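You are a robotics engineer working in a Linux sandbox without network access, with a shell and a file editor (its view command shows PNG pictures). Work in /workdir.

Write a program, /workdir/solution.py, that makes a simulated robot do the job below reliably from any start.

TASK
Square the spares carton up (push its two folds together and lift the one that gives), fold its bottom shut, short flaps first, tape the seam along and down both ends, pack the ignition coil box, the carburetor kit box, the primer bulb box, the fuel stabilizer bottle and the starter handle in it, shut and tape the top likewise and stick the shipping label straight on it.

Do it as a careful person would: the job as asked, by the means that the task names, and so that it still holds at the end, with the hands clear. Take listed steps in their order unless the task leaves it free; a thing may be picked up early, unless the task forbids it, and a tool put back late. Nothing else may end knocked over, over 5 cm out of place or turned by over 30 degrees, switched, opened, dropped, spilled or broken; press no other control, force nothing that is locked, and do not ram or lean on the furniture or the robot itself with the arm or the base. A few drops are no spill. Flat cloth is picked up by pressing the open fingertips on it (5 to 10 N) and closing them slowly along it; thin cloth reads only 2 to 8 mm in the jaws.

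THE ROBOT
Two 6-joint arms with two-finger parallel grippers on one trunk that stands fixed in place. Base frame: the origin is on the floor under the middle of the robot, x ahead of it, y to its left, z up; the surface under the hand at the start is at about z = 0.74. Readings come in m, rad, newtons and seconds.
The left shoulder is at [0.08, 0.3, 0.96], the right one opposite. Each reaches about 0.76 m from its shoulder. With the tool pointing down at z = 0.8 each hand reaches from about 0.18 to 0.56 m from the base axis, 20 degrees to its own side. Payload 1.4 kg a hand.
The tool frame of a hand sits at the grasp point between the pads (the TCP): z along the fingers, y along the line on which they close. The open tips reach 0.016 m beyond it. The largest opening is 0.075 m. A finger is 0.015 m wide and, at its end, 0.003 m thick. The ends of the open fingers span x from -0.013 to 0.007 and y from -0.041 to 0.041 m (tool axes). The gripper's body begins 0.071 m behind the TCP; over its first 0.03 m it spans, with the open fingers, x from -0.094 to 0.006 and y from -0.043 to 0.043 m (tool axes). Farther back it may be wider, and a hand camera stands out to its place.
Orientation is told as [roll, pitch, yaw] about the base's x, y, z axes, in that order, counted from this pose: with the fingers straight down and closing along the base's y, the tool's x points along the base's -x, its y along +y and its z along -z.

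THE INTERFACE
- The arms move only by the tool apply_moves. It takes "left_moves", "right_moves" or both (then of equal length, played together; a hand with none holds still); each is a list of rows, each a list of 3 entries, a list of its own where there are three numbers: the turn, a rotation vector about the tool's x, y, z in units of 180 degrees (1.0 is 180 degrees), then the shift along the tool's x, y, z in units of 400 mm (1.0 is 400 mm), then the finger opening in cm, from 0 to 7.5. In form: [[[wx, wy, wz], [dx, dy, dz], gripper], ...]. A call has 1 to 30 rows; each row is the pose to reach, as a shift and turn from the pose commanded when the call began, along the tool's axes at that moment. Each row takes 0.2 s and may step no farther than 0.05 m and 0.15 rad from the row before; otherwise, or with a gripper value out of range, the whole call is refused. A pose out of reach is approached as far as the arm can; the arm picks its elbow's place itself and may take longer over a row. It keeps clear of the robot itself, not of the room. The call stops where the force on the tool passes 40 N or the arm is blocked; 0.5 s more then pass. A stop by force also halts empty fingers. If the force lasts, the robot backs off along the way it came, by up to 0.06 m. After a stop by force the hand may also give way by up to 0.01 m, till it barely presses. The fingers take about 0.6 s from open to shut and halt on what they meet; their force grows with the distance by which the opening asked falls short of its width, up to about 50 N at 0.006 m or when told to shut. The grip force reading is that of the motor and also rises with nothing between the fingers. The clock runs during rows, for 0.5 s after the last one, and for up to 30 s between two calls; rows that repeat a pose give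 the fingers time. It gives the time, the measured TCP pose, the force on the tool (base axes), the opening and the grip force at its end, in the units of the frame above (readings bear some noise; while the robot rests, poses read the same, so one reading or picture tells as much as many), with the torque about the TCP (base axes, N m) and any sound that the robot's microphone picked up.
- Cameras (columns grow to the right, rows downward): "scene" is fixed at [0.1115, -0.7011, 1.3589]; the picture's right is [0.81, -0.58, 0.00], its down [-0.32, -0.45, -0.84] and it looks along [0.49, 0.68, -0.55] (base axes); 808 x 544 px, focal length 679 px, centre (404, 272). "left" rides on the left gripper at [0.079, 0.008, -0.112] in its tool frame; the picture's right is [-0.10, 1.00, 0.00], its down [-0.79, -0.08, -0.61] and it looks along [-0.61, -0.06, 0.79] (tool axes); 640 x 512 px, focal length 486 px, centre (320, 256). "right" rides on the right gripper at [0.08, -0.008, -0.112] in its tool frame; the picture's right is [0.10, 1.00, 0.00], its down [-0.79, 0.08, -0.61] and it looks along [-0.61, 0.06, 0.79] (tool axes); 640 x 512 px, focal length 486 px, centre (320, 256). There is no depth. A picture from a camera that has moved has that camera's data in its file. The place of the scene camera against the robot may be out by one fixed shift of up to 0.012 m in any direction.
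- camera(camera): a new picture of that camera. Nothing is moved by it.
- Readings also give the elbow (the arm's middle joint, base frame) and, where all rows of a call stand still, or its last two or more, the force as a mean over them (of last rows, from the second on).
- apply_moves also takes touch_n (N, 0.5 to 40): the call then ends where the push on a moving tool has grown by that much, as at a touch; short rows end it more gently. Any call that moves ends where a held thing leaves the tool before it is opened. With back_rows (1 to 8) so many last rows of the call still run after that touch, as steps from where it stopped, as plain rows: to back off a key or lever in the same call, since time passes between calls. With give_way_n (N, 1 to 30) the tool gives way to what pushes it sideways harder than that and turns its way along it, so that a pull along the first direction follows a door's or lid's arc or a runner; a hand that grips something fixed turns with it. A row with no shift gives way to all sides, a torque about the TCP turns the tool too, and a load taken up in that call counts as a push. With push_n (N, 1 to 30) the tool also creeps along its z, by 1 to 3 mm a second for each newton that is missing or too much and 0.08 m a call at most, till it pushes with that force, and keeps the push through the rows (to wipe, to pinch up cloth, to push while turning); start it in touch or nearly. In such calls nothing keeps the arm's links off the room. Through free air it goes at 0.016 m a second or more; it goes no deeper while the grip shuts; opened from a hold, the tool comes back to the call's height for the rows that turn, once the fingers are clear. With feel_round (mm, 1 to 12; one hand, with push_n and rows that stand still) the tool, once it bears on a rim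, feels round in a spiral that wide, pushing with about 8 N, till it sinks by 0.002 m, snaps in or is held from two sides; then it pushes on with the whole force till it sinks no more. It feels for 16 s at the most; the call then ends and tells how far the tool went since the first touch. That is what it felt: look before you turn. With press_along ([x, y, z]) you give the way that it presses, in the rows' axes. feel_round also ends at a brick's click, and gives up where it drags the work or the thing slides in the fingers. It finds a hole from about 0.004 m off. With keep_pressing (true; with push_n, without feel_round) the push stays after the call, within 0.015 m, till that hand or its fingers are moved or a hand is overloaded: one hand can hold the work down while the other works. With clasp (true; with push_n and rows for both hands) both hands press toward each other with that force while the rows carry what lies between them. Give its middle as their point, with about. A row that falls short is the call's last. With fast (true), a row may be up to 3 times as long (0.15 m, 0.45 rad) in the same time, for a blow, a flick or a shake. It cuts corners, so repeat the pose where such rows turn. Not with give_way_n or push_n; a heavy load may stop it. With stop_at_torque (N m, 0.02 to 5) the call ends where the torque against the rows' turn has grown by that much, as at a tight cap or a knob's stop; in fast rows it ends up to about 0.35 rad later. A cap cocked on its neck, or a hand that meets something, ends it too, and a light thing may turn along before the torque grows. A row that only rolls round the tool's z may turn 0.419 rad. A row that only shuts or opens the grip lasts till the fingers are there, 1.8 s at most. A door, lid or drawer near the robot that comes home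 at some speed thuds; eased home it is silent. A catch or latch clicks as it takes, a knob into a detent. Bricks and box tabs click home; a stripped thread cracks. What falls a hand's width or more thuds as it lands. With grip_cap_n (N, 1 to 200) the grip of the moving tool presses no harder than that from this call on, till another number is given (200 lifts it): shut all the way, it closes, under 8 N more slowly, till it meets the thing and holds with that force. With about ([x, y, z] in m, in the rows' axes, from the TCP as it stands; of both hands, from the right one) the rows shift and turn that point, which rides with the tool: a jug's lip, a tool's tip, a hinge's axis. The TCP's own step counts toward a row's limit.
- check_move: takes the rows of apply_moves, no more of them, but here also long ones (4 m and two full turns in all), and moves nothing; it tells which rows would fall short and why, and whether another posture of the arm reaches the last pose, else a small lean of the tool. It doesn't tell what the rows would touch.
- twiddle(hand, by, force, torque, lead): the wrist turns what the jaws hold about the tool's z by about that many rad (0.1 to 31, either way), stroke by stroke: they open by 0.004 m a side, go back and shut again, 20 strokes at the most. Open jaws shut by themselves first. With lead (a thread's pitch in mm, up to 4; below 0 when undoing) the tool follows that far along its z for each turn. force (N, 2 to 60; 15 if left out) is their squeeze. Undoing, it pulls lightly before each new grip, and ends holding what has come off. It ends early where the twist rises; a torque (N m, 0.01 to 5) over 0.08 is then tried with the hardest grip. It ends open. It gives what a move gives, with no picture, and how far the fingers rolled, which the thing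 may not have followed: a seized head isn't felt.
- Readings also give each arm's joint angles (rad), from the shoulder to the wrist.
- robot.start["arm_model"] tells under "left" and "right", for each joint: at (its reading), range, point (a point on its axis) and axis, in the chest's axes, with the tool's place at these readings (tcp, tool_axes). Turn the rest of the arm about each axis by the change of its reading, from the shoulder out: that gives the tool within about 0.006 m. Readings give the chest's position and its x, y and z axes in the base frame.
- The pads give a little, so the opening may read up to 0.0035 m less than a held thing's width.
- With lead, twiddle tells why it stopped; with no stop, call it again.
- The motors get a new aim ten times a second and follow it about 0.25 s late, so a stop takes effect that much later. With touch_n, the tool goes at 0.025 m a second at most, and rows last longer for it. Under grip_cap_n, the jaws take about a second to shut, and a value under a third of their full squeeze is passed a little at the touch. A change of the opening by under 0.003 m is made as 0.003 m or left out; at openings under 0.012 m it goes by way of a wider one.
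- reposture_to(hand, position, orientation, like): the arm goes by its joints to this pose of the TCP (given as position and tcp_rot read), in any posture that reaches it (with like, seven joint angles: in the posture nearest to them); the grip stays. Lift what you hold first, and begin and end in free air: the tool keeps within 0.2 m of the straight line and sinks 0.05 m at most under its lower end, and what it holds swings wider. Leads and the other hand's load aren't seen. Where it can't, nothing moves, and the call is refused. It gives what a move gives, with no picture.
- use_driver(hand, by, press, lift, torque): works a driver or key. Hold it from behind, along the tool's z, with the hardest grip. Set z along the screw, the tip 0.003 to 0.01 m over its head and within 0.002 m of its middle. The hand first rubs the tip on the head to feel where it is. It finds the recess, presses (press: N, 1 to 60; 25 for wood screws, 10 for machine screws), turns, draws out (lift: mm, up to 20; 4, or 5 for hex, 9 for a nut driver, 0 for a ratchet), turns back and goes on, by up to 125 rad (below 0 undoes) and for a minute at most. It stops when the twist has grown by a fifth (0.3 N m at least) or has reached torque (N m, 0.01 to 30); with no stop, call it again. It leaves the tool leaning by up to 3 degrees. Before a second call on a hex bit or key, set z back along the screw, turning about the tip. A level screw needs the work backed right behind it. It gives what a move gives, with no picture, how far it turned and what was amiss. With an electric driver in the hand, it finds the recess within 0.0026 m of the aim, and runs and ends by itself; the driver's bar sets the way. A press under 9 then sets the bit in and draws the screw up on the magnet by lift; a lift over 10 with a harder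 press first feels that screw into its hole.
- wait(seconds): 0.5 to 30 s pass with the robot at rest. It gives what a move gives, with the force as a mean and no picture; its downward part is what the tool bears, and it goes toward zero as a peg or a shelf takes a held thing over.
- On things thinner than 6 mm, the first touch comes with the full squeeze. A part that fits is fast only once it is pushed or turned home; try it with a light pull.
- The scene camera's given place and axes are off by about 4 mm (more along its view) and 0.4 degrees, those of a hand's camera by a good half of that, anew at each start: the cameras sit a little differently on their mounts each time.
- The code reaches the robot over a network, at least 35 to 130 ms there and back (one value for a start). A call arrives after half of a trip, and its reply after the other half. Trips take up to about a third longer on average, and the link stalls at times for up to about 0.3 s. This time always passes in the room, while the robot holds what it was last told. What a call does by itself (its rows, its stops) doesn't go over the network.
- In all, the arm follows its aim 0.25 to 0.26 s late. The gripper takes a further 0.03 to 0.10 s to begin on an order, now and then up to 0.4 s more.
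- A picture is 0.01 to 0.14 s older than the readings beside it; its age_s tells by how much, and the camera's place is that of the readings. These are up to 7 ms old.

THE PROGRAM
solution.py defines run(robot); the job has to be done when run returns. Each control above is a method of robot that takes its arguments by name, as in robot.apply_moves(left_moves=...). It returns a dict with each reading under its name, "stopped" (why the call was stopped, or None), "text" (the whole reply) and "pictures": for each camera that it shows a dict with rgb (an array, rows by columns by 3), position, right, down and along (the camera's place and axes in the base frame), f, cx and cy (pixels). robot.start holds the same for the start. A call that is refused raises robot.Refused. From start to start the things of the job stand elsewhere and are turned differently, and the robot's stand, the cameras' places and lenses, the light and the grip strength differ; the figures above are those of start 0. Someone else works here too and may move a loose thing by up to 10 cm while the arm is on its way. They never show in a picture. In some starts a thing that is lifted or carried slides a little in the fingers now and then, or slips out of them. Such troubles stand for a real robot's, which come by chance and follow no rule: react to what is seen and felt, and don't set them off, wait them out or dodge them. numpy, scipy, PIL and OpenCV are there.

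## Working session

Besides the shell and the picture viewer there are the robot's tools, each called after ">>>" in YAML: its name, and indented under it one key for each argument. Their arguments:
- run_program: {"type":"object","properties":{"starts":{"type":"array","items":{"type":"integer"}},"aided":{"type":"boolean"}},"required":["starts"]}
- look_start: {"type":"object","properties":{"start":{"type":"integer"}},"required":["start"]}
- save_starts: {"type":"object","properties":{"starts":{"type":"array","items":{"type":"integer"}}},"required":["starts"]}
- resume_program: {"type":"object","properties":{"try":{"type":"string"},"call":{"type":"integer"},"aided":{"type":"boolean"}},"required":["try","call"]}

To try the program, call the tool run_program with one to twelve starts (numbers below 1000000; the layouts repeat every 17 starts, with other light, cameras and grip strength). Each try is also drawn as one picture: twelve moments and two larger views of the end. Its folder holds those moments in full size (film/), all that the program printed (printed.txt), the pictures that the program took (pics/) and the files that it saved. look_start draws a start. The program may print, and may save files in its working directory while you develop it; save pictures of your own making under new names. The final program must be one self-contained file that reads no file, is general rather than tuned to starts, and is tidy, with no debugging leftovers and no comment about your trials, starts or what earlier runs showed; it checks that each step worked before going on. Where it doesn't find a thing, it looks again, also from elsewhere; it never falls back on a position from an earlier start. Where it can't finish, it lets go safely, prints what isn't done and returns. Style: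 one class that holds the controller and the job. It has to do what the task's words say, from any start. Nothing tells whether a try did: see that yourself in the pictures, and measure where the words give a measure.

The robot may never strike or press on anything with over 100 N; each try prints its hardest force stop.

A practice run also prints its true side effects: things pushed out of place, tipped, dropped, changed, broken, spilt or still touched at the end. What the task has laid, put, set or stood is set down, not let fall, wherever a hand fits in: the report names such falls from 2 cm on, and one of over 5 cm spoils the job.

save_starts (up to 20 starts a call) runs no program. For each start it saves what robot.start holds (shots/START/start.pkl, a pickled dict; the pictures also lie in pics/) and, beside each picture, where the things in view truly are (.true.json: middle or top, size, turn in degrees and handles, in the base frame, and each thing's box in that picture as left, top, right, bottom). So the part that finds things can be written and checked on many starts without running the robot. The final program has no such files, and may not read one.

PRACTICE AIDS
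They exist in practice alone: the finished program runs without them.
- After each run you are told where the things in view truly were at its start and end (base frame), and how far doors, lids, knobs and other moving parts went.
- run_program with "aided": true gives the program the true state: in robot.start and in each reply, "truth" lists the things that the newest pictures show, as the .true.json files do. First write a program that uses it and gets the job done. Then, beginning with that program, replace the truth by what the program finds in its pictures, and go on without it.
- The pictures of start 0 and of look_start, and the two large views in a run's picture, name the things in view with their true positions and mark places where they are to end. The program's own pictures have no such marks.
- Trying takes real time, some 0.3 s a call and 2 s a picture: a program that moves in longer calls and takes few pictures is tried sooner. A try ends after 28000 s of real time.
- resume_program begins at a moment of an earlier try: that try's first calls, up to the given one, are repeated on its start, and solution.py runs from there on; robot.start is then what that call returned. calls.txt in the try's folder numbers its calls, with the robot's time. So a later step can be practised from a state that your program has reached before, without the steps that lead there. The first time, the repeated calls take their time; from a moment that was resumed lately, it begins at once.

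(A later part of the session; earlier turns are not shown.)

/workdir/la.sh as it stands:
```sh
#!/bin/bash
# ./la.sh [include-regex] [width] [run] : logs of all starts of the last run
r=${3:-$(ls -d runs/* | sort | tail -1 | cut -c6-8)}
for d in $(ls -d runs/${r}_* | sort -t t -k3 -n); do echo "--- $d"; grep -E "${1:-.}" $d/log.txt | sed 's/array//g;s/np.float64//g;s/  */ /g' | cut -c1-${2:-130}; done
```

>>> run_program:
  starts: [1,3,4,5,6,7,8,10,11,12,14,16]
  aided: true

```text
start 1: the program ran to its end; ended at 1321 s after 831 calls; force stops 0; side effects: none; picture: runs/074_start1/film.png
truly, at the start (base frame, m): spares carton middle [0.492, 0.053, 0.742], turned -87.0 degrees; ignition coil box middle [0.669, 0.385, 0.758], turned 84.0 degrees; spares carton inside top [0.45, 0.051, 0.818], turned -87.0 degrees; carburetor kit box middle [0.417, 0.221, 0.752], turned -174.0 degrees; primer bulb box middle [0.468, 0.463, 0.756], turned -85.0 degrees; fuel stabilizer bottle middle [0.589, 0.227, 0.753], turned -103.0 degrees; starter handle middle [0.314, 0.172, 0.75], turned 57.0 degrees; shipping label middle [0.553, -0.463, 0.815], turned -62.0 degrees; spares carton back bottom flap middle [0.412, -0.101, 0.751], turned to 0.0 degrees (shut 90.0, open 0.0); spares carton front bottom flap middle [0.405, 0.049, 0.742], turned to 0.0 degrees (shut 90.0, open 0.0); spares carton left bottom flap middle [0.408, 0.079, 0.748], turned to 0.0 degrees (shut 90.0, open 0.0); spares carton right bottom flap middle [0.417, -0.131, 0.744], turned to -0.0 degrees (shut 90.0, open 0.0); spares carton back wall middle [0.498, -0.097, 0.751], turned to 178.0 degrees (shut 90.0, open 0.0); spares carton left wall middle [0.49, 0.083, 0.748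], turned to 2.0 degrees (shut 90.0, open 0.0); spares carton back top flap middle [0.584, -0.093, 0.751], turned to 0.0 degrees (shut 90.0, open 0.0); red tape gun middle [0.353, -0.379, 0.769], turned 91.0 degrees
truly, at the end (base frame, m): spares carton middle [0.469, -0.001, 0.79], turned -91.0 degrees; carburetor kit box middle [0.417, -0.046, 0.759], turned 91.0 degrees; fuel stabilizer bottle middle [0.418, 0.044, 0.76], turned 89.0 degrees; starter handle middle [0.424, -0.006, 0.782], turned -96.0 degrees; shipping label middle [0.553, -0.463, 0.815], turned -62.0 degrees; red tape gun middle [0.354, -0.382, 0.769], turned 90.0 degrees; label feeder middle [0.576, -0.45, 0.777], turned -62.0 degrees; spares carton left wall middle [0.393, 0.106, 0.79], turned to 88.6 degrees (shut 90.0, open 0.0); spares carton right wall middle [0.39, -0.108, 0.79], turned to 88.6 degrees (shut 90.0, open 0.0); spares carton right top flap middle [0.39, -0.071, 0.844], turned to 74.6 degrees (shut 90.0, open 0.0)
truly, parts that move: spares carton back bottom flap turns from 90 (shut) to 0 (open) degrees: 0 at the start, 0 to 90.4 on the way, 90 at the end; spares carton front bottom flap turns from 90 (shut) to 0 (open) degrees: 0 at the start, 0 to 90.4 on the way, 90 at the end; spares carton left bottom flap turns from 90 (shut) to 0 (open) degrees: 0 at the start, 0 to 152.8 on the way, 89.7 at the end; spares carton right bottom flap turns from 90 (shut) to 0 (open) degrees: -0 at the start, -0 to 151.9 on the way, 89.7 at the end; spares carton back wall turns from 90 (shut) to 0 (open) degrees: 178 at the start, 45 to 178 on the way, 91.4 at the end; spares carton left wall turns from 90 (shut) to 0 (open) degrees: 2 at the start, 2 to 135 on the way, 88.6 at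 the end; spares carton back top flap turns from 90 (shut) to 0 (open) degrees: 0 at the start, 0 to 1.1 on the way, 0.4 at the end; spares carton left top flap turns from 90 (shut) to 0 (open) degrees: 0 at the start, -79.5 to 142.2 on the way, 86.3 at the end

start 3: the program ran to its end; ended at 1275 s after 822 calls; force stops 0; side effects: none; picture: runs/074_start3/film.png
truly, at the start (base frame, m): spares carton middle [0.357, 0.124, 0.742], turned -76.0 degrees; ignition coil box middle [0.568, 0.298, 0.758], turned -24.0 degrees; spares carton inside top [0.316, 0.114, 0.818], turned -76.0 degrees; carburetor kit box middle [0.275, 0.443, 0.752], turned 23.0 degrees; primer bulb box middle [0.443, 0.494, 0.756], turned -74.0 degrees; fuel stabilizer bottle middle [0.397, 0.355, 0.753], turned -61.0 degrees; starter handle middle [0.289, 0.322, 0.75], turned -93.0 degrees; shipping label middle [0.549, -0.338, 0.815], turned -63.0 degrees; spares carton back bottom flap middle [0.308, -0.042, 0.751], turned to 0.0 degrees (shut 90.0, open 0.0); spares carton right bottom flap middle [0.319, -0.071, 0.744], turned to -0.0 degrees (shut 90.0, open 0.0); spares carton front bottom flap middle [0.273, 0.103, 0.742], turned to 0.0 degrees (shut 90.0, open 0.0); spares carton back wall middle [0.392, -0.022, 0.751], turned to 178.0 degrees (shut 90.0, open 0.0); spares carton left bottom flap middle [0.27, 0.134, 0.748], turned to 0.0 degrees (shut 90.0, open 0.0); spares carton right wall middle [0.399, -0.052, 0.744], turned to 2.0 degrees (shut 90.0, open 0.0); spares carton left wall middle [0.35, 0.153, 0.748], turned to 2.0 degrees (shut 90.0, open 0.0); spares carton back top flap middle [0.476, -0.002, 0.751], turned to 0.0 degrees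 (shut 90.0, open 0.0)
truly, at the end (base frame, m): spares carton middle [0.461, -0.006, 0.79], turned -102.0 degrees; shipping label middle [0.363, 0.018, 0.84], turned -13.0 degrees; red tape gun middle [0.407, -0.345, 0.769], turned 90.0 degrees; label feeder middle [0.572, -0.326, 0.777], turned -63.0 degrees; spares carton right wall middle [0.363, -0.097, 0.79], turned to 88.2 degrees (shut 90.0, open 0.0); spares carton right top flap middle [0.37, -0.059, 0.834], turned to 90.0 degrees (shut 90.0, open 0.0)
truly, parts that move: spares carton back bottom flap turns from 90 (shut) to 0 (open) degrees: 0 at the start, 0 to 90.3 on the way, 90.1 at the end; spares carton right bottom flap turns from 90 (shut) to 0 (open) degrees: -0 at the start, -0 to 148.9 on the way, 89.7 at the end; spares carton front bottom flap turns from 90 (shut) to 0 (open) degrees: 0 at the start, 0 to 90.4 on the way, 90 at the end; spares carton back wall turns from 90 (shut) to 0 (open) degrees: 178 at the start, 45.1 to 178 on the way, 91.8 at the end; spares carton left bottom flap turns from 90 (shut) to 0 (open) degrees: 0 at the start, 0 to 153.6 on the way, 89.7 at the end; spares carton right wall turns from 90 (shut) to 0 (open) degrees: 2 at the start, 2 to 134.9 on the way, 88.2 at the end; spares carton left wall turns from 90 (shut) to 0 (open) degrees: 2 at the start, 2 to 134.9 on the way, 88.2 at the end; spares carton back top flap turns from 90 (shut) to 0 (open) degrees: 0 at the start, -0.2 to 90.3 on the way, 90.3 at the end

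start 4: the program ran to its end; ended at 1328 s after 871 calls; force stops 0; side effects: none; picture: runs/074_start4/film.png
truly, at the start (base frame, m): spares carton middle [0.443, -0.014, 0.742], turned -71.0 degrees; ignition coil box middle [0.669, 0.243, 0.758], turned 135.0 degrees; spares carton inside top [0.403, -0.028, 0.818], turned -71.0 degrees; carburetor kit box middle [0.671, 0.404, 0.752], turned -152.0 degrees; primer bulb box middle [0.454, 0.275, 0.756], turned -168.0 degrees; fuel stabilizer bottle middle [0.295, 0.397, 0.753], turned -147.0 degrees; starter handle middle [0.269, 0.21, 0.75], turned 7.0 degrees; shipping label middle [0.495, -0.359, 0.815], turned -100.0 degrees; spares carton front bottom flap middle [0.361, -0.042, 0.742], turned to 0.0 degrees (shut 90.0, open 0.0); spares carton left bottom flap middle [0.355, -0.013, 0.748], turned to 0.0 degrees (shut 90.0, open 0.0); spares carton back bottom flap middle [0.409, -0.184, 0.751], turned to 0.0 degrees (shut 90.0, open 0.0); spares carton left wall middle [0.433, 0.014, 0.748], turned to 2.0 degrees (shut 90.0, open 0.0); spares carton right bottom flap middle [0.423, -0.211, 0.744], turned to -0.0 degrees (shut 90.0, open 0.0); spares carton back wall middle [0.491, -0.156, 0.751], turned to 178.0 degrees (shut 90.0, open 0.0); spares carton left top flap middle [0.511, 0.041, 0.748], turned to 0.0 degrees (shut 90.0, open 0.0); spares carton front top flap middle [0.524, 0.014, 0.742], turned to 0.0 degrees (shut 90.0, open 0.0)
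truly, at the end (base frame, m): spares carton middle [0.467, 0.003, 0.79], turned -89.0 degrees; starter handle middle [0.423, 0.0, 0.783], turned -98.0 degrees; shipping label middle [0.495, -0.359, 0.815], turned -100.0 degrees; red tape gun middle [0.281, -0.394, 0.769], turned 90.0 degrees; label feeder middle [0.52, -0.363, 0.777], turned -100.0 degrees; spares carton right wall middle [0.391, -0.106, 0.79], turned to 89.5 degrees (shut 90.0, open 0.0); spares carton right top flap middle [0.391, -0.069, 0.844], turned to 74.6 degrees (shut 90.0, open 0.0); spares carton left wall middle [0.388, 0.108, 0.79], turned to 89.5 degrees (shut 90.0, open 0.0)
truly, parts that move: spares carton front bottom flap turns from 90 (shut) to 0 (open) degrees: 0 at the start, 0 to 90.6 on the way, 90 at the end; spares carton left bottom flap turns from 90 (shut) to 0 (open) degrees: 0 at the start, 0 to 156.3 on the way, 89.7 at the end; spares carton back bottom flap turns from 90 (shut) to 0 (open) degrees: 0 at the start, 0 to 90.6 on the way, 90 at the end; spares carton left wall turns from 90 (shut) to 0 (open) degrees: 2 at the start, 2 to 134.4 on the way, 89.5 at the end; spares carton right bottom flap turns from 90 (shut) to 0 (open) degrees: -0 at the start, -0 to 150.5 on the way, 89.7 at the end; spares carton back wall turns from 90 (shut) to 0 (open) degrees: 178 at the start, 45.6 to 178 on the way, 90.5 at the end; spares carton left top flap turns from 90 (shut) to 0 (open) degrees: 0 at the start, -82.7 to 142.2 on the way, 86.3 at the end; spares carton front top flap turns from 90 (shut) to 0 (open) degrees: 0 at the start, -0.2 to 1.8 on the way, 0.4 at the end

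start 5: the program ran to its end; ended at 1311 s after 832 calls; force stops 0; side effects: none; picture: runs/074_start5/film.png
truly, at the start (base frame, m): spares carton middle [0.417, 0.001, 0.742], turned -97.0 degrees; ignition coil box middle [0.59, 0.006, 0.758], turned 93.0 degrees; spares carton inside top [0.375, 0.007, 0.818], turned -97.0 degrees; carburetor kit box middle [0.467, 0.41, 0.752], turned 36.0 degrees; primer bulb box middle [0.552, 0.189, 0.756], turned -59.0 degrees; fuel stabilizer bottle middle [0.445, 0.216, 0.753], turned -170.0 degrees; starter handle middle [0.311, 0.275, 0.75], turned 52.0 degrees; shipping label middle [0.534, -0.302, 0.815], turned -93.0 degrees; red tape gun middle [0.347, -0.401, 0.769], turned 79.0 degrees; spares carton left bottom flap middle [0.339, 0.042, 0.748], turned to 0.0 degrees (shut 90.0, open 0.0); label feeder middle [0.56, -0.303, 0.777], turned -93.0 degrees; spares carton left wall middle [0.421, 0.031, 0.748], turned to 2.0 degrees (shut 90.0, open 0.0); spares carton front bottom flap middle [0.332, 0.013, 0.742], turned to 0.0 degrees (shut 90.0, open 0.0); spares carton right wall middle [0.394, -0.177, 0.744], turned to 2.0 degrees (shut 90.0, open 0.0); spares carton left top flap middle [0.503, 0.021, 0.748], turned to 0.0 degrees (shut 90.0, open 0.0); spares carton right top flap middle [0.476, -0.188, 0.744], turned to -0.0 degrees (shut 90.0, open 0.0)
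truly, at the end (base frame, m): spares carton middle [0.329, 0.038, 0.79], turned 60.0 degrees; shipping label middle [0.375, 0.021, 0.84], turned -29.0 degrees; red tape gun middle [0.352, -0.412, 0.769], turned 78.0 degrees; label feeder middle [0.56, -0.303, 0.777], turned -93.0 degrees
truly, parts that move: spares carton left bottom flap turns from 90 (shut) to 0 (open) degrees: 0 at the start, 0 to 156.7 on the way, 89.7 at the end; spares carton left wall turns from 90 (shut) to 0 (open) degrees: 2 at the start, 2 to 135 on the way, 88.1 at the end; spares carton front bottom flap turns from 90 (shut) to 0 (open) degrees: 0 at the start, 0 to 90.5 on the way, 90 at the end; spares carton right wall turns from 90 (shut) to 0 (open) degrees: 2 at the start, 2 to 135 on the way, 88.1 at the end; spares carton left top flap turns from 90 (shut) to 0 (open) degrees: 0 at the start, -78 to 142 on the way, 90 at the end; spares carton right top flap turns from 90 (shut) to 0 (open) degrees: -0 at the start, -80.6 to 144.7 on the way, 90 at the end; spares carton right bottom flap turns from 90 (shut) to 0 (open) degrees: -0 at the start, -0 to 156.3 on the way, 89.7 at the end; spares carton back wall turns from 90 (shut) to 0 (open) degrees: 178 at the start, 45 to 178 on the way, 91.9 at the end

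start 6: the program ran to its end; ended at 1405 s after 865 calls; force stops 0; side effects: none; picture: runs/074_start6/film.png
truly, at the start (base frame, m): ignition coil box middle [0.446, 0.341, 0.758], turned -116.0 degrees; spares carton inside top [0.281, 0.025, 0.818], turned -25.0 degrees; carburetor kit box middle [0.558, 0.472, 0.752], turned 178.0 degrees; primer bulb box middle [0.427, 0.484, 0.756], turned -119.0 degrees; fuel stabilizer bottle middle [0.583, 0.268, 0.753], turned -17.0 degrees; starter handle middle [0.315, 0.428, 0.75], turned 33.0 degrees; shipping label middle [0.441, -0.318, 0.815], turned -112.0 degrees; spares carton left bottom flap middle [0.237, 0.001, 0.748], turned to 0.0 degrees (shut 90.0, open 0.0); spares carton front bottom flap middle [0.263, -0.015, 0.742], turned to 0.0 degrees (shut 90.0, open 0.0); spares carton left wall middle [0.271, 0.076, 0.748], turned to 2.0 degrees (shut 90.0, open 0.0); spares carton back bottom flap middle [0.399, -0.078, 0.751], turned to 0.0 degrees (shut 90.0, open 0.0); spares carton back wall middle [0.435, 0.0, 0.751], turned to 178.0 degrees (shut 90.0, open 0.0); spares carton left top flap middle [0.306, 0.151, 0.748], turned to 0.0 degrees (shut 90.0, open 0.0); spares carton front top flap middle [0.335, 0.142, 0.742], turned to 0.0 degrees (shut 90.0, open 0.0); spares carton back top flap middle [0.471, 0.079, 0.751], turned to 0.0 degrees (shut 90.0, open 0.0); spares carton right top flap middle [0.497, 0.063, 0.744], turned to -0.0 degrees (shut 90.0, open 0.0)
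truly, at the end (base frame, m): spares carton middle [0.326, 0.037, 0.79], turned 61.0 degrees; shipping label middle [0.371, 0.017, 0.84], turned -29.0 degrees; red tape gun middle [0.288, -0.41, 0.769], turned 88.0 degrees; label feeder middle [0.465, -0.328, 0.777], turned -113.0 degrees; spares carton left wall middle [0.342, -0.091, 0.79], turned to 88.1 degrees (shut 90.0, open 0.0)
truly, parts that move: spares carton left bottom flap turns from 90 (shut) to 0 (open) degrees: 0 at the start, 0 to 157.2 on the way, 89.7 at the end; spares carton front bottom flap turns from 90 (shut) to 0 (open) degrees: 0 at the start, 0 to 90.5 on the way, 90 at the end; spares carton left wall turns from 90 (shut) to 0 (open) degrees: 2 at the start, 2 to 134.9 on the way, 88.1 at the end; spares carton back bottom flap turns from 90 (shut) to 0 (open) degrees: 0 at the start, 0 to 90.4 on the way, 90 at the end; spares carton back wall turns from 90 (shut) to 0 (open) degrees: 178 at the start, 45.1 to 178 on the way, 91.9 at the end; spares carton left top flap turns from 90 (shut) to 0 (open) degrees: 0 at the start, -81 to 142 on the way, 90 at the end; spares carton front top flap turns from 90 (shut) to 0 (open) degrees: 0 at the start, -2.7 to 90.3 on the way, 90.3 at the end; spares carton back top flap turns from 90 (shut) to 0 (open) degrees: 0 at the start, -2.9 to 90.3 on the way, 90.2 at the end

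start 7: the program ran to its end; ended at 1371 s after 862 calls; force stops 0; side effects: none; picture: runs/074_start7/film.png
truly, at the start (base frame, m): spares carton middle [0.425, 0.12, 0.742], turned -67.0 degrees; ignition coil box middle [0.522, 0.35, 0.758], turned -41.0 degrees; spares carton inside top [0.387, 0.103, 0.818], turned -67.0 degrees; carburetor kit box middle [0.628, 0.495, 0.752], turned -71.0 degrees; primer bulb box middle [0.259, 0.448, 0.756], turned -3.0 degrees; fuel stabilizer bottle middle [0.606, 0.164, 0.753], turned 30.0 degrees; starter handle middle [0.284, 0.272, 0.75], turned 120.0 degrees; shipping label middle [0.538, -0.285, 0.815], turned -128.0 degrees; spares carton back bottom flap middle [0.404, -0.052, 0.751], turned to 0.0 degrees (shut 90.0, open 0.0); spares carton front bottom flap middle [0.346, 0.086, 0.742], turned to 0.0 degrees (shut 90.0, open 0.0); spares carton left bottom flap middle [0.338, 0.115, 0.748], turned to 0.0 degrees (shut 90.0, open 0.0); spares carton back wall middle [0.484, -0.018, 0.751], turned to 178.0 degrees (shut 90.0, open 0.0); spares carton left wall middle [0.414, 0.147, 0.748], turned to 2.0 degrees (shut 90.0, open 0.0); red tape gun middle [0.336, -0.32, 0.769], turned 102.0 degrees; spares carton back top flap middle [0.563, 0.015, 0.751], turned to 0.0 degrees (shut 90.0, open 0.0); spares carton left top flap middle [0.49, 0.18, 0.748], turned to 0.0 degrees (shut 90.0, open 0.0)
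truly, at the end (base frame, m): spares carton middle [0.321, 0.048, 0.79], turned 51.0 degrees; shipping label middle [0.367, 0.029, 0.84], turned -39.0 degrees; red tape gun middle [0.339, -0.328, 0.769], turned 101.0 degrees; label feeder middle [0.558, -0.301, 0.777], turned -128.0 degrees
truly, parts that move: spares carton back bottom flap turns from 90 (shut) to 0 (open) degrees: 0 at the start, -3.1 to 90.5 on the way, 90 at the end; spares carton front bottom flap turns from 90 (shut) to 0 (open) degrees: 0 at the start, -4 to 90.5 on the way, 90 at the end; spares carton left bottom flap turns from 90 (shut) to 0 (open) degrees: 0 at the start, 0 to 156.8 on the way, 89.9 at the end; spares carton back wall turns from 90 (shut) to 0 (open) degrees: 178 at the start, 45 to 178 on the way, 91.6 at the end; spares carton left wall turns from 90 (shut) to 0 (open) degrees: 2 at the start, 2 to 135 on the way, 88.4 at the end; spares carton back top flap turns from 90 (shut) to 0 (open) degrees: 0 at the start, -0.5 to 90.3 on the way, 90.2 at the end; spares carton left top flap turns from 90 (shut) to 0 (open) degrees: 0 at the start, -82.8 to 142 on the way, 90 at the end; spares carton front top flap turns from 90 (shut) to 0 (open) degrees: 0 at the start, 0 to 90.3 on the way, 90.3 at the end

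start 8: the program ran to its end; ended at 1821 s after 1191 calls; force stops 0; side effects: none; picture: runs/074_start8/film.png
truly, at the start (base frame, m): spares carton middle [0.469, -0.048, 0.742], turned -111.0 degrees; ignition coil box middle [0.662, 0.144, 0.758], turned 93.0 degrees; spares carton inside top [0.43, -0.033, 0.818], turned -111.0 degrees; carburetor kit box middle [0.543, 0.235, 0.752], turned 86.0 degrees; primer bulb box middle [0.407, 0.41, 0.756], turned -54.0 degrees; fuel stabilizer bottle middle [0.487, 0.134, 0.753], turned 164.0 degrees; starter handle middle [0.415, 0.257, 0.75], turned -47.0 degrees; shipping label middle [0.525, -0.432, 0.815], turned -67.0 degrees; spares carton left bottom flap middle [0.403, 0.01, 0.748], turned to 0.0 degrees (shut 90.0, open 0.0); spares carton back bottom flap middle [0.335, -0.157, 0.751], turned to 0.0 degrees (shut 90.0, open 0.0); spares carton front bottom flap middle [0.388, -0.017, 0.742], turned to 0.0 degrees (shut 90.0, open 0.0); spares carton right bottom flap middle [0.328, -0.187, 0.744], turned to -0.0 degrees (shut 90.0, open 0.0); spares carton left wall middle [0.48, -0.02, 0.748], turned to 2.0 degrees (shut 90.0, open 0.0); spares carton back wall middle [0.416, -0.188, 0.751], turned to 178.0 degrees (shut 90.0, open 0.0); spares carton right wall middle [0.405, -0.216, 0.744], turned to 2.0 degrees (shut 90.0, open 0.0); spares carton left top flap middle [0.557, -0.049, 0.748], turned to 0.0 degrees (shut 90.0, open 0.0)
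truly, at the end (base frame, m): spares carton middle [0.462, -0.011, 0.79], turned -101.0 degrees; shipping label middle [0.368, 0.011, 0.84], turned -13.0 degrees; red tape gun middle [0.393, -0.466, 0.769], turned 81.0 degrees; label feeder middle [0.549, -0.422, 0.777], turned -67.0 degrees; spares carton right wall middle [0.366, -0.104, 0.79], turned to 88.1 degrees (shut 90.0, open 0.0); spares carton right top flap middle [0.372, -0.066, 0.834], turned to 90.0 degrees (shut 90.0, open 0.0); spares carton left wall middle [0.406, 0.106, 0.79], turned to 88.1 degrees (shut 90.0, open 0.0)
truly, parts that move: spares carton left bottom flap turns from 90 (shut) to 0 (open) degrees: 0 at the start, 0 to 157.4 on the way, 89.7 at the end; spares carton back bottom flap turns from 90 (shut) to 0 (open) degrees: 0 at the start, 0 to 90.4 on the way, 90 at the end; spares carton front bottom flap turns from 90 (shut) to 0 (open) degrees: 0 at the start, 0 to 90.4 on the way, 90 at the end; spares carton right bottom flap turns from 90 (shut) to 0 (open) degrees: -0 at the start, -0 to 149.5 on the way, 89.7 at the end; spares carton left wall turns from 90 (shut) to 0 (open) degrees: 2 at the start, 2 to 135 on the way, 88.1 at the end; spares carton back wall turns from 90 (shut) to 0 (open) degrees: 178 at the start, 45.1 to 178 on the way, 91.9 at the end; spares carton right wall turns from 90 (shut) to 0 (open) degrees: 2 at the start, 2 to 134.9 on the way, 88.1 at the end; spares carton left top flap turns from 90 (shut) to 0 (open) degrees: 0 at the start, -82.7 to 142.1 on the way, 90 at the end

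start 10: the program ran to its end; ended at 1450 s after 908 calls; force stops 0; side effects: none; picture: runs/074_start10/film.png
truly, at the start (base frame, m): spares carton middle [0.324, 0.02, 0.742], turned -77.0 degrees; ignition coil box middle [0.505, 0.271, 0.758], turned -173.0 degrees; spares carton inside top [0.283, 0.01, 0.818], turned -77.0 degrees; carburetor kit box middle [0.61, 0.449, 0.752], turned 174.0 degrees; primer bulb box middle [0.407, 0.209, 0.756], turned -81.0 degrees; fuel stabilizer bottle middle [0.523, 0.159, 0.753], turned -35.0 degrees; starter handle middle [0.384, 0.299, 0.75], turned -179.0 degrees; shipping label middle [0.56, -0.419, 0.815], turned -53.0 degrees; spares carton front bottom flap middle [0.24, 0.0, 0.742], turned to 0.0 degrees (shut 90.0, open 0.0); spares carton back bottom flap middle [0.273, -0.146, 0.751], turned to 0.0 degrees (shut 90.0, open 0.0); spares carton left bottom flap middle [0.237, 0.031, 0.748], turned to 0.0 degrees (shut 90.0, open 0.0); spares carton back wall middle [0.357, -0.127, 0.751], turned to 178.0 degrees (shut 90.0, open 0.0); spares carton left wall middle [0.317, 0.049, 0.748], turned to 2.0 degrees (shut 90.0, open 0.0); spares carton right bottom flap middle [0.283, -0.174, 0.744], turned to -0.0 degrees (shut 90.0, open 0.0); spares carton right wall middle [0.364, -0.156, 0.744], turned to 2.0 degrees (shut 90.0, open 0.0); spares carton front top flap middle [0.408, 0.039, 0.742], turned to 0.0 degrees (shut 90.0, open 0.0)
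truly, at the end (base frame, m): spares carton middle [0.47, -0.009, 0.79], turned -100.0 degrees; shipping label middle [0.378, 0.011, 0.84], turned -11.0 degrees; red tape gun middle [0.35, -0.406, 0.769], turned 85.0 degrees; label feeder middle [0.581, -0.403, 0.777], turned -53.0 degrees; spares carton right wall middle [0.376, -0.102, 0.79], turned to 89.4 degrees (shut 90.0, open 0.0)
truly, parts that move: spares carton front bottom flap turns from 90 (shut) to 0 (open) degrees: 0 at the start, 0 to 90.7 on the way, 90 at the end; spares carton back bottom flap turns from 90 (shut) to 0 (open) degrees: 0 at the start, 0 to 90.6 on the way, 90 at the end; spares carton left bottom flap turns from 90 (shut) to 0 (open) degrees: 0 at the start, 0 to 157.7 on the way, 89.7 at the end; spares carton back wall turns from 90 (shut) to 0 (open) degrees: 178 at the start, 45 to 178 on the way, 90.6 at the end; spares carton left wall turns from 90 (shut) to 0 (open) degrees: 2 at the start, 2 to 135 on the way, 89.4 at the end; spares carton right bottom flap turns from 90 (shut) to 0 (open) degrees: -0 at the start, -0 to 154 on the way, 89.7 at the end; spares carton right wall turns from 90 (shut) to 0 (open) degrees: 2 at the start, 2 to 135 on the way, 89.4 at the end; spares carton front top flap turns from 90 (shut) to 0 (open) degrees: 0 at the start, 0 to 90.3 on the way, 90.2 at the end

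start 11: the program ran to its end; ended at 1859 s after 1265 calls; force stops 0; side effects: none; picture: runs/074_start11/film.png
truly, at the start (base frame, m): spares carton middle [0.357, -0.042, 0.742], turned -72.0 degrees; ignition coil box middle [0.557, 0.406, 0.758], turned -121.0 degrees; spares carton inside top [0.317, -0.055, 0.818], turned -72.0 degrees; carburetor kit box middle [0.366, 0.366, 0.752], turned -43.0 degrees; primer bulb box middle [0.461, 0.345, 0.756], turned -63.0 degrees; fuel stabilizer bottle middle [0.518, 0.221, 0.753], turned 12.0 degrees; starter handle middle [0.29, 0.228, 0.75], turned 21.0 degrees; shipping label middle [0.597, -0.465, 0.815], turned -95.0 degrees; spares carton front bottom flap middle [0.275, -0.069, 0.742], turned to 0.0 degrees (shut 90.0, open 0.0); spares carton left bottom flap middle [0.269, -0.039, 0.748], turned to 0.0 degrees (shut 90.0, open 0.0); spares carton left wall middle [0.348, -0.014, 0.748], turned to 2.0 degrees (shut 90.0, open 0.0); spares carton back bottom flap middle [0.321, -0.211, 0.751], turned to 0.0 degrees (shut 90.0, open 0.0); spares carton back wall middle [0.403, -0.185, 0.751], turned to 178.0 degrees (shut 90.0, open 0.0); spares carton front top flap middle [0.439, -0.016, 0.742], turned to 0.0 degrees (shut 90.0, open 0.0); spares carton left top flap middle [0.426, 0.011, 0.748], turned to 0.0 degrees (shut 90.0, open 0.0); spares carton back top flap middle [0.485, -0.159, 0.751], turned to 0.0 degrees (shut 90.0, open 0.0)
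truly, at the end (base frame, m): spares carton middle [0.438, 0.061, 0.79], turned -5.0 degrees; shipping label middle [0.597, -0.465, 0.815], turned -95.0 degrees; red tape gun middle [0.423, -0.435, 0.769], turned 79.0 degrees; label feeder middle [0.623, -0.467, 0.777], turned -95.0 degrees
truly, parts that move: spares carton front bottom flap turns from 90 (shut) to 0 (open) degrees: 0 at the start, 0 to 90.5 on the way, 89.9 at the end; spares carton left bottom flap turns from 90 (shut) to 0 (open) degrees: 0 at the start, 0 to 151.4 on the way, 89.7 at the end; spares carton left wall turns from 90 (shut) to 0 (open) degrees: 2 at the start, 2 to 134.9 on the way, 89 at the end; spares carton back bottom flap turns from 90 (shut) to 0 (open) degrees: 0 at the start, 0 to 90.5 on the way, 89.9 at the end; spares carton back wall turns from 90 (shut) to 0 (open) degrees: 178 at the start, 45.1 to 178 on the way, 91 at the end; spares carton front top flap turns from 90 (shut) to 0 (open) degrees: 0 at the start, -0.1 to 90.3 on the way, 90.1 at the end; spares carton left top flap turns from 90 (shut) to 0 (open) degrees: 0 at the start, -84.9 to 142 on the way, 89.8 at the end; spares carton back top flap turns from 90 (shut) to 0 (open) degrees: 0 at the start, -0.5 to 90.3 on the way, 90.1 at the end

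start 12: the program ran to its end; ended at 2351 s after 1728 calls; force stops 0; side effects: none; picture: runs/074_start12/film.png
truly, at the start (base frame, m): spares carton middle [0.388, 0.091, 0.742], turned -84.0 degrees; ignition coil box middle [0.239, 0.435, 0.758], turned -26.0 degrees; spares carton inside top [0.346, 0.087, 0.818], turned -84.0 degrees; carburetor kit box middle [0.579, 0.285, 0.752], turned -11.0 degrees; primer bulb box middle [0.475, 0.264, 0.756], turned 150.0 degrees; fuel stabilizer bottle middle [0.408, 0.419, 0.753], turned 40.0 degrees; starter handle middle [0.287, 0.279, 0.75], turned -57.0 degrees; shipping label middle [0.423, -0.383, 0.815], turned -61.0 degrees; red tape gun middle [0.248, -0.333, 0.769], turned 94.0 degrees; label feeder middle [0.445, -0.371, 0.777], turned -61.0 degrees; spares carton left bottom flap middle [0.303, 0.112, 0.748], turned to 0.0 degrees (shut 90.0, open 0.0); spares carton left wall middle [0.384, 0.121, 0.748], turned to 2.0 degrees (shut 90.0, open 0.0); spares carton front bottom flap middle [0.302, 0.082, 0.742], turned to 0.0 degrees (shut 90.0, open 0.0); spares carton left top flap middle [0.466, 0.131, 0.748], turned to 0.0 degrees (shut 90.0, open 0.0); spares carton front top flap middle [0.474, 0.101, 0.742], turned to 0.0 degrees (shut 90.0, open 0.0); spares carton right bottom flap middle [0.326, -0.097, 0.744], turned to -0.0 degrees (shut 90.0, open 0.0)
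truly, at the end (base frame, m): spares carton middle [0.388, 0.091, 0.742], turned -84.0 degrees; ignition coil box middle [0.239, 0.435, 0.758], turned -26.0 degrees; spares carton inside top [0.346, 0.087, 0.818], turned -84.0 degrees; carburetor kit box middle [0.579, 0.285, 0.752], turned -11.0 degrees; primer bulb box middle [0.337, 0.347, 0.76], turned -134.0 degrees; fuel stabilizer bottle middle [0.408, 0.419, 0.753], turned 40.0 degrees; starter handle middle [0.55, 0.447, 0.75], turned 16.0 degrees; shipping label middle [0.423, -0.383, 0.815], turned -61.0 degrees; red tape gun middle [0.248, -0.333, 0.769], turned 94.0 degrees; label feeder middle [0.445, -0.371, 0.777], turned -61.0 degrees
truly, parts that move: spares carton left bottom flap turns from 90 (shut) to 0 (open) degrees: 0 at the start, 0 to 0 on the way, 0 at the end; spares carton left wall turns from 90 (shut) to 0 (open) degrees: 2 at the start, 2 to 2 on the way, 2 at the end; spares carton front bottom flap turns from 90 (shut) to 0 (open) degrees: 0 at the start, 0 to 0 on the way, 0 at the end; spares carton left top flap turns from 90 (shut) to 0 (open) degrees: 0 at the start, 0 to 0 on the way, 0 at the end; spares carton front top flap turns from 90 (shut) to 0 (open) degrees: 0 at the start, 0 to 0 on the way, 0 at the end; spares carton right bottom flap turns from 90 (shut) to 0 (open) degrees: -0 at the start, -0 to -0 on the way, -0 at the end; spares carton back bottom flap turns from 90 (shut) to 0 (open) degrees: 0 at the start, 0 to 0 on the way, 0 at the end; spares carton right wall turns from 90 (shut) to 0 (open) degrees: 2 at the start, 2 to 2 on the way, 2 at the end

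start 14: the program ran to its end; ended at 1731 s after 1094 calls; force stops 0; side effects: none; picture: runs/074_start14/film.png
truly, at the start (base frame, m): spares carton middle [0.348, 0.061, 0.742], turned -63.0 degrees; ignition coil box middle [0.609, 0.107, 0.758], turned 85.0 degrees; spares carton inside top [0.31, 0.042, 0.818], turned -63.0 degrees; carburetor kit box middle [0.344, 0.293, 0.752], turned 163.0 degrees; primer bulb box middle [0.666, 0.382, 0.756], turned 68.0 degrees; fuel stabilizer bottle middle [0.376, 0.403, 0.753], turned 108.0 degrees; starter handle middle [0.453, 0.293, 0.75], turned 99.0 degrees; shipping label middle [0.657, -0.356, 0.815], turned -82.0 degrees; spares carton front bottom flap middle [0.271, 0.022, 0.742], turned to 0.0 degrees (shut 90.0, open 0.0); spares carton left bottom flap middle [0.261, 0.051, 0.748], turned to 0.0 degrees (shut 90.0, open 0.0); spares carton back bottom flap middle [0.338, -0.112, 0.751], turned to 0.0 degrees (shut 90.0, open 0.0); spares carton left wall middle [0.334, 0.088, 0.748], turned to 2.0 degrees (shut 90.0, open 0.0); spares carton back wall middle [0.415, -0.073, 0.751], turned to 178.0 degrees (shut 90.0, open 0.0); spares carton left top flap middle [0.408, 0.125, 0.748], turned to 0.0 degrees (shut 90.0, open 0.0); spares carton front top flap middle [0.425, 0.1, 0.742], turned to 0.0 degrees (shut 90.0, open 0.0); spares carton back top flap middle [0.492, -0.034, 0.751], turned to 0.0 degrees (shut 90.0, open 0.0)
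truly, at the end (base frame, m): spares carton middle [0.469, -0.006, 0.79], turned -96.0 degrees; shipping label middle [0.617, -0.361, 0.794], turned -82.0 degrees; red tape gun middle [0.378, -0.418, 0.769], turned 87.0 degrees; spares carton left wall middle [0.404, 0.107, 0.79], turned to 88.5 degrees (shut 90.0, open 0.0)
truly, parts that move: spares carton front bottom flap turns from 90 (shut) to 0 (open) degrees: 0 at the start, 0 to 90.6 on the way, 90 at the end; spares carton left bottom flap turns from 90 (shut) to 0 (open) degrees: 0 at the start, 0 to 156.9 on the way, 89.7 at the end; spares carton back bottom flap turns from 90 (shut) to 0 (open) degrees: 0 at the start, 0 to 90.5 on the way, 90.2 at the end; spares carton left wall turns from 90 (shut) to 0 (open) degrees: 2 at the start, 2 to 135 on the way, 88.5 at the end; spares carton back wall turns from 90 (shut) to 0 (open) degrees: 178 at the start, 45 to 178 on the way, 91.5 at the end; spares carton left top flap turns from 90 (shut) to 0 (open) degrees: 0 at the start, -78.2 to 142 on the way, 90 at the end; spares carton front top flap turns from 90 (shut) to 0 (open) degrees: 0 at the start, -0.6 to 90.3 on the way, 90.3 at the end; spares carton back top flap turns from 90 (shut) to 0 (open) degrees: 0 at the start, -1.8 to 90.3 on the way, 90.3 at the end

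start 16: the program ran to its end; ended at 1426 s after 908 calls; force stops 0; side effects: none; picture: runs/074_start16/film.png
truly, at the start (base frame, m): spares carton middle [0.334, 0.103, 0.742], turned -83.0 degrees; ignition coil box middle [0.621, 0.263, 0.758], turned -125.0 degrees; spares carton inside top [0.293, 0.098, 0.818], turned -83.0 degrees; carburetor kit box middle [0.326, 0.469, 0.752], turned 43.0 degrees; primer bulb box middle [0.5, 0.224, 0.756], turned -19.0 degrees; fuel stabilizer bottle middle [0.627, 0.386, 0.753], turned -25.0 degrees; starter handle middle [0.385, 0.354, 0.75], turned -41.0 degrees; shipping label middle [0.633, -0.36, 0.815], turned -97.0 degrees; spares carton back bottom flap middle [0.267, -0.057, 0.751], turned to 0.0 degrees (shut 90.0, open 0.0); spares carton back wall middle [0.352, -0.046, 0.751], turned to 178.0 degrees (shut 90.0, open 0.0); spares carton right wall middle [0.356, -0.076, 0.744], turned to 2.0 degrees (shut 90.0, open 0.0); spares carton front bottom flap middle [0.249, 0.092, 0.742], turned to 0.0 degrees (shut 90.0, open 0.0); spares carton left bottom flap middle [0.249, 0.123, 0.748], turned to 0.0 degrees (shut 90.0, open 0.0); spares carton left wall middle [0.331, 0.133, 0.748], turned to 2.0 degrees (shut 90.0, open 0.0); spares carton left top flap middle [0.413, 0.142, 0.748], turned to 0.0 degrees (shut 90.0, open 0.0); spares carton back top flap middle [0.438, -0.036, 0.751], turned to 0.0 degrees (shut 90.0, open 0.0)
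truly, at the end (base frame, m): spares carton middle [0.45, -0.009, 0.79], turned -99.0 degrees; shipping label middle [0.35, 0.009, 0.84], turned -10.0 degrees; red tape gun middle [0.393, -0.427, 0.769], turned 93.0 degrees; spares carton right wall middle [0.357, -0.103, 0.79], turned to 88.7 degrees (shut 90.0, open 0.0); spares carton left wall middle [0.392, 0.108, 0.79], turned to 88.7 degrees (shut 90.0, open 0.0)
truly, parts that move: spares carton back bottom flap turns from 90 (shut) to 0 (open) degrees: 0 at the start, 0 to 90.5 on the way, 90 at the end; spares carton back wall turns from 90 (shut) to 0 (open) degrees: 178 at the start, 45 to 178 on the way, 91.3 at the end; spares carton right wall turns from 90 (shut) to 0 (open) degrees: 2 at the start, 2 to 135 on the way, 88.7 at the end; spares carton front bottom flap turns from 90 (shut) to 0 (open) degrees: 0 at the start, 0 to 90.6 on the way, 90 at the end; spares carton left bottom flap turns from 90 (shut) to 0 (open) degrees: 0 at the start, 0 to 156.9 on the way, 89.7 at the end; spares carton left wall turns from 90 (shut) to 0 (open) degrees: 2 at the start, 2 to 135 on the way, 88.7 at the end; spares carton left top flap turns from 90 (shut) to 0 (open) degrees: 0 at the start, -86 to 142 on the way, 90 at the end; spares carton back top flap turns from 90 (shut) to 0 (open) degrees: 0 at the start, -1 to 90.3 on the way, 90.3 at the end
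```

```bash
cd /workdir && cp -r src tmp/src_074 && ./la.sh "Trouble|    at |Not done|label seen|Traceback|Error|thud" 150 074
```

```text
--- runs/074_start1
Trouble: the short flaps didn't go down far enough
 at shut_short:1883 < attempt:2162 #668
Trouble: the short flaps didn't go down far enough
 at shut_short:1883 < attempt:2162 #694
Trouble: the short flaps didn't go down far enough
 at shut_short:1883 < attempt:2162 #720
Trouble: the short flaps didn't go down far enough
 at shut_short:1883 < attempt:2162 #747
Trouble: the short flaps didn't go down far enough
 at shut_short:1883 < attempt:2162 #773
Trouble: the short flaps didn't go down far enough
 at shut_short:1883 < attempt:2162 #799
Trouble: the short flaps didn't go down far enough
 at shut_short:1883 < attempt:2162 #825
Not done: folding the top's short flaps, folding the top's long flaps, taping the top, labelling the carton, checking the label
--- runs/074_start3
 label seen [ 0.0033 0.0033 -1.8041] 0.65 124 -13.0
--- runs/074_start4
Trouble: the tape has a gap, or doesn't hold the flaps down
 at tape:1920 < attempt:2162 #316
Trouble: the short flaps didn't go down far enough
 at shut_short:1883 < attempt:2162 #709
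Trouble: the short flaps didn't go down far enough
 at shut_short:1883 < attempt:2162 #735
Trouble: the short flaps didn't go down far enough
 at shut_short:1883 < attempt:2162 #761
Trouble: the short flaps didn't go down far enough
 at shut_short:1883 < attempt:2162 #787
Trouble: the short flaps didn't go down far enough
 at shut_short:1883 < attempt:2162 #813
Trouble: the short flaps didn't go down far enough
 at shut_short:1883 < attempt:2162 #839
Trouble: the short flaps didn't go down far enough
 at shut_short:1883 < attempt:2162 #865
Not done: folding the top's short flaps, folding the top's long flaps, taping the top, labelling the carton, checking the label
--- runs/074_start5
 label seen [0.0028 0.0033 1.1387] 1.0 118 -29.0
--- runs/074_start6
Trouble: the long flaps didn't go down
 at shut_long:1890 < attempt:2162 #246
Trouble: stopped in row 3 (left hand): the held thing left the tool; the commanded pose is now the measured one
 at move:826 < put:1335 < transfer:1374 < bring:1529 < pack:2028 #457
Trouble: the fuel stabilizer bottle has slipped out of the left hand
 at check_holds:752 < play:798 < play:2258 < move:825 < back_off:1023 #459
 STOP 486 ['heard: thud', 'stopped in row 4 (left hand): the held thing left the tool; the commanded pose is now the measured one']
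Trouble: the fuel stabilizer bottle has slipped out of the left hand
 at check_holds:752 < play:798 < play:2258 < travel:1000 < put:1329 #487
 label seen [ 0.003 0.0009 -0.0967] 0.7 115 -29.0
--- runs/074_start7
 label seen [0.006 0.008 0.2117] 1.0 113 -39.0
--- runs/074_start8
Trouble: the tape has a gap, or doesn't hold the flaps down
 at tape:1920 < attempt:2162 #427
Trouble: the tape has a gap, or doesn't hold the flaps down
 at tape:1920 < attempt:2162 #500
Trouble: the tape has a gap, or doesn't hold the flaps down
 at tape:1920 < attempt:2162 #573
Trouble: the tape has a gap, or doesn't hold the flaps down
 at tape:1920 < attempt:2162 #645
 label seen [ 0.0082 0.0033 -1.5558] 0.97 114 -13.0
--- runs/074_start10
Trouble: the fuel stabilizer bottle has slipped out of the left hand
 at check_holds:752 < play:798 < play:2258 < move:825 < nudge:842 #157
Trouble: the short flaps didn't go down far enough
 at shut_short:1883 < attempt:2162 #675
Trouble: the short flaps didn't go down far enough
 at shut_short:1883 < attempt:2162 #701
Trouble: the short flaps didn't go down far enough
 at shut_short:1883 < attempt:2162 #727
 label seen [ 0.0109 0.002 -1.3899] 1.0 99 -11.0
--- runs/074_start11
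Trouble: the tape has a gap, or doesn't hold the flaps down
 at tape:1920 < attempt:2162 #725
Trouble: the tape has a gap, or doesn't hold the flaps down
 at tape:1920 < attempt:2162 #802
Trouble: the tape has a gap, or doesn't hold the flaps down
 at tape:1920 < attempt:2162 #876
Trouble: the tape didn't stick
 at roll_tape:1973 < tape:1911 < attempt:2162 #909
Trouble: the carton didn't come to stand as it should
 at stand:1757 < roll_tape:1927 < tape:1911 < attempt:2162 #1035
Trouble: the carton didn't come to stand as it should
 at stand:1757 < roll_tape:1927 < tape:1911 < attempt:2162 #1147
Trouble: the carton didn't come to stand as it should
 at stand:1757 < roll_tape:1927 < tape:1911 < attempt:2162 #1259
Not done: taping the top, labelling the carton, checking the label
--- runs/074_start12
Trouble: the work place couldn't be cleared
 at arrange:1573 < square_up:1674 < attempt:2162 #341
Trouble: the work place couldn't be cleared
 at arrange:1573 < square_up:1674 < attempt:2162 #604
Trouble: the work place couldn't be cleared
 at arrange:1573 < square_up:1674 < attempt:2162 #860
Trouble: the work place couldn't be cleared
 at arrange:1573 < square_up:1674 < attempt:2162 #1132
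Trouble: the work place couldn't be cleared
 at arrange:1573 < square_up:1674 < attempt:2162 #1411
Trouble: the work place couldn't be cleared
 at arrange:1573 < square_up:1674 < attempt:2162 #1701
Trouble: the primer bulb box wasn't gripped as it should be
 at take:1319 < transfer:1373 < bring:1529 < arrange:1564 < square_up:1674 #1722
Not done: squaring the carton up, folding the bottom's short flaps, folding the bottom's long flaps, taping the bottom, standing the carton upright, p
--- runs/074_start14
 STOP 351 ['heard: thud', 'stopped in row 24 (right hand): the held thing left the tool; the commanded pose is now the measured one']
Trouble: the tape gun has slipped out of the right hand
 at check_holds:752 < play:798 < play:2258 < travel:1000 < put:1329 #351
 STOP 379 ['heard: thud', 'stopped in row 28 (right hand): the held thing left the tool; the commanded pose is now the measured one']
Trouble: the tape gun has slipped out of the right hand
 at check_holds:752 < play:798 < play:2258 < travel:1000 < roll_tape:1965 #379
Trouble: the label isn't between the fingers
 at check_holds:755 < play:798 < play:2258 < move:825 < nudge:842 #927
Trouble: the label feeder isn't to be seen
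 at see:1277 < approach:1288 < take_label:2060 < label:2111 < attempt:2162 #953
Trouble: the label feeder isn't to be seen
 at see:1277 < approach:1288 < take_label:2060 < label:2111 < attempt:2162 #980
Trouble: the label isn't between the fingers
 at check_holds:755 < play:798 < play:2258 < move:825 < nudge:842 #1011
Trouble: the label feeder isn't to be seen
 at see:1277 < approach:1288 < take_label:2060 < label:2111 < attempt:2162 #1035
Trouble: the label feeder isn't to be seen
 at see:1277 < approach:1288 < take_label:2060 < label:2111 < attempt:2162 #1061
Trouble: the label feeder isn't to be seen
 at see:1277 < approach:1288 < take_label:2060 < label:2111 < attempt:2162 #1088
Not done: labelling the carton, checking the label
--- runs/074_start16
Trouble: the tape gun has slipped out of the right hand
 at check_holds:752 < play:798 < play:2258 < move:825 < nudge:842 #639
Trouble: the tape has a gap, or doesn't hold the flaps down
 at tape:1920 < attempt:2162 #718
Trouble: the tape didn't stick
 at roll_tape:1973 < tape:1911 < attempt:2162 #748
Trouble: the right hand found no free way
 at travel:1002 < put:1329 < let_go:2138 < recover:2142 < attempt:2161 #751
 label seen [ 0.0016 -0.0011 -1.5187] 1.0 124 -10.0
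```

```bash
cd /workdir && for s in 1 4 10 3 5 6 7; do echo "--- $s"; awk '/MARK packing the primer/{f=1} f' runs/074_start$s/log.txt | grep -E "== bent|sweep" | awk '/== bent/{print p2; print p1; print; n++; if(n>=2) exit} {p2=p1;p1=$0}' | tail -3 | sed 's/  */ /g' | cut -c1-150; done; awk '/MARK packing the primer/{f=1} f' runs/074_start1/log.txt | head -48 | sed 's/  */ /g' | cut -c1-150
```

```text
--- 1
 sweep left 145 off 0.001 f 5.2 [-0. 4.2 -3.1]
 sweep right 130 off 0.001 f 9.1 [ 1.2 -5.3 -7.5]
== bent #661 at [ 0.392 -0.001 0.79 ] x -90.9 z [-0. -0. 1.] skew 89 bot [? 89 ? 89] top [0 123 0 142]
--- 4
 sweep left 144 off 0.002 f 5.1 [ 0.3 3.6 -3.8]
 sweep right 129 off 0.001 f 10.2 [ 1.3 -5.3 -8.8]
== bent #702 at [0.39 0.001 0.79 ] x -89.3 z [0. 0. 1.] skew 90 bot [? 89 ? 90] top [0 123 0 142]
--- 10
 sweep left 124 off 0.003 f 12.8 [ 1.6 6.3 -11.2]
 sweep right 149 off 0.003 f 4.6 [ 0.3 -3.8 -2.6]
== bent #668 at [0.395 0.001 0.79 ] x -90.9 z [-0. 0. 1.] skew 90 bot [? 90 ? 89] top [0 144 0 121]
--- 3
 sweep left 146 off 0.003 f 5.7 [ 0.5 4.3 -3.8]
 sweep right 149 off 0.004 f 3.9 [ 0.3 -3.7 -1.5]
== bent #655 at [0.397 0.004 0.79 ] x -92.8 z [0. 0. 1.] skew 87 bot [? 89 ? 89] top [0 142 0 142]
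--- 5
 sweep left 145 off 0.003 f 5.2 [ 0.3 3.9 -3.5]
 sweep right 149 off 0.004 f 4.5 [ 0.4 -3.8 -2.5]
== bent #651 at [0.402 0.001 0.79 ] x -92.0 z [-0. -0. 1.] skew 87 bot [? 89 ? 89] top [0 144 0 142]
--- 6
 sweep left 144 off 0.003 f 5.4 [ 0.6 3.5 -4.5]
 sweep right 149 off 0.002 f 4.3 [ 0.3 -3.4 -2.6]
== bent #674 at [ 0.396 -0.001 0.79 ] x -90.0 z [0. 0. 1.] skew 87 bot [? 89 ? 89] top [0 144 0 142]
--- 7
 sweep left 145 off 0.001 f 4.4 [ 0.4 3.8 -2.3]
 sweep right 149 off 0.001 f 4.6 [ 0.3 -4. -2.2]
== bent #682 at [ 0.395 -0.009 0.79 ] x -90.0 z [ 0. -0. 1.] skew 88 bot [90 ? 90 89] top [0 144 0 142]
MARK packing the primer bulb box call 629 t 1006.0 cpu 78
 plans [0.87, 0.81]
 sweep left -45 off 0.001 f -0.0 [ 0.2 0. -0.3]
 sweep right -45 off 0.002 f -0.0 [ 0.2 -0. -0.3]
 sweep left -19 off 0.001 f 0.1 [-0.5 -0.1 1.5]
 sweep right -20 off 0.002 f 0.2 [-0.6 0.2 1.3]
 sweep left 6 off 0.002 f 1.3 [ 0.1 -1.4 0.2]
 sweep right 5 off 0.001 f 1.2 [-0. 1.3 0.3]
 sweep left 28 off 0.002 f 2.6 [ 0.1 -2.1 -1.5]
 sweep right 27 off 0.000 f 2.1 [-0. 1.8 -1.1]
 sweep left 49 off 0.002 f 4.4 [ 0.7 -2.8 -3.4]
 sweep right 46 off 0.001 f 4.3 [ 0.6 2.7 -3.4]
 sweep left 71 off 0.003 f 4.6 [ 0.1 -1.2 -4.4]
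 sweep right 68 off 0.001 f 4.0 [-0.2 1.4 -3.8]
 sweep left 93 off 0.002 f 4.0 [-0.2 0.6 -4. ]
 sweep right 90 off 0.001 f 3.7 [-0.1 -0.1 -3.7]
== bent #642 at [ 0.392 -0.001 0.79 ] x -90.9 z [-0. -0. 1.] skew 89 bot [? ? ? ?] top [0 89 0 93]
 #642 t=1021.7 l pt [0.394 0.05 0.837] e [ 0.3 -1.9 0.4] deg [-0.1 -0.1 -0.1] F [1.2, -1.2, 5.6] w 0.0 40.9
 #642 t=1021.7 r pt [ 0.389 -0.051 0.838] e [ 0.1 -0. -0.6] deg [-0.1 -0. 0. ] F [0.4, -0.4, 4.5] w 0.0 44.9
 find carton #649 -2 1 -0 mm -0.0 deg sk 88/89 0.93 296 | -2 1 -0 mm -0.1 deg sk 88/89 0.75 309
 find tape gu #649 -8 2 mm 0.6 deg 0.59 86 | -8 3 mm 0.7 deg 0.58 86
 plans [0.64, 0.62]
 sweep left 53 off 0.003 f 0.6 [ 0.4 -0.2 -0.5]
 sweep right 47 off 0.001 f -0.0 [ 0.2 -0. 0. ]
 sweep left 74 off 0.003 f 2.8 [ 0.1 -0.5 -2.7]
 sweep right 69 off 0.002 f 2.7 [ 0.1 0.7 -2.6]
 sweep left 90 off 0.003 f 3.5 [ 0.2 0.1 -3.5]
 sweep right 90 off 0.002 f 3.7 [ 0.2 0.2 -3.7]
 sweep left 91 off 0.003 f 3.5 [ 0.2 0.1 -3.5]
 sweep right 89 off 0.001 f 3.7 [ 0.2 0.2 -3.7]
 sweep left 110 off 0.002 f 3.9 [ 0.1 1.5 -3.6]
 sweep right 108 off 0.001 f 4.8 [ 0.3 -1.4 -4.6]
 sweep left 127 off 0.001 f 4.6 [ 0.2 2.9 -3.7]
 sweep right 129 off 0.001 f 5.3 [ 0. -3.3 -4.1]
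 sweep left 145 off 0.001 f 5.2 [-0. 4.2 -3.1]
 sweep right 130 off 0.001 f 9.1 [ 1.2 -5.3 -7.5]
== bent #661 at [ 0.392 -0.001 0.79 ] x -90.9 z [-0. -0. 1.] skew 89 bot [? 89 ? 89] top [0 123 0 142]
 #661 t=1045.3 l pt [0.371 0.074 0.796] e [-0.9 -2.3 1.3] deg [-0.4 -0.1 0.2] F [-0.4, -2.8, 4.2] w 0.0 41.0
 #661 t=1045.3 r pt [ 0.367 -0.066 0.805] e [-0.6 10.4 10.6] deg [ 2.3 -0.1 0.6] F [-2.1, 3.6, 7.4] w 0.0 45.4
 find carton #668 -1 1 -0 mm 0.2 deg sk 89/89 0.95 324 | -1 1 -0 mm 0.2 deg sk 89/89 0.95 316
Trouble: the short flaps didn't go down far enough
 at shut_short:1883 < attempt:2162 #668
== trouble #669 at [ 0.392 -0.001 0.79 ] x -90.9 z [-0. -0. 1.] skew 89 bot [? 89 ? 89] top [0 74 0 85]
 find carton #676 0 0 -0 mm -0.2 deg sk 89/89 0.93 298
 find tape gu #676 -3 1 mm -0.1 deg 0.48 54 | -3 0 mm 0.0 deg 0.47 53
 plans [0.6, 0.57]
 sweep left 82 off 0.002 f 1.1 [ 0.3 -0.1 -1.1]
 sweep right 73 off 0.001 f 0.8 [ 0.3 0.3 -0.8]
```

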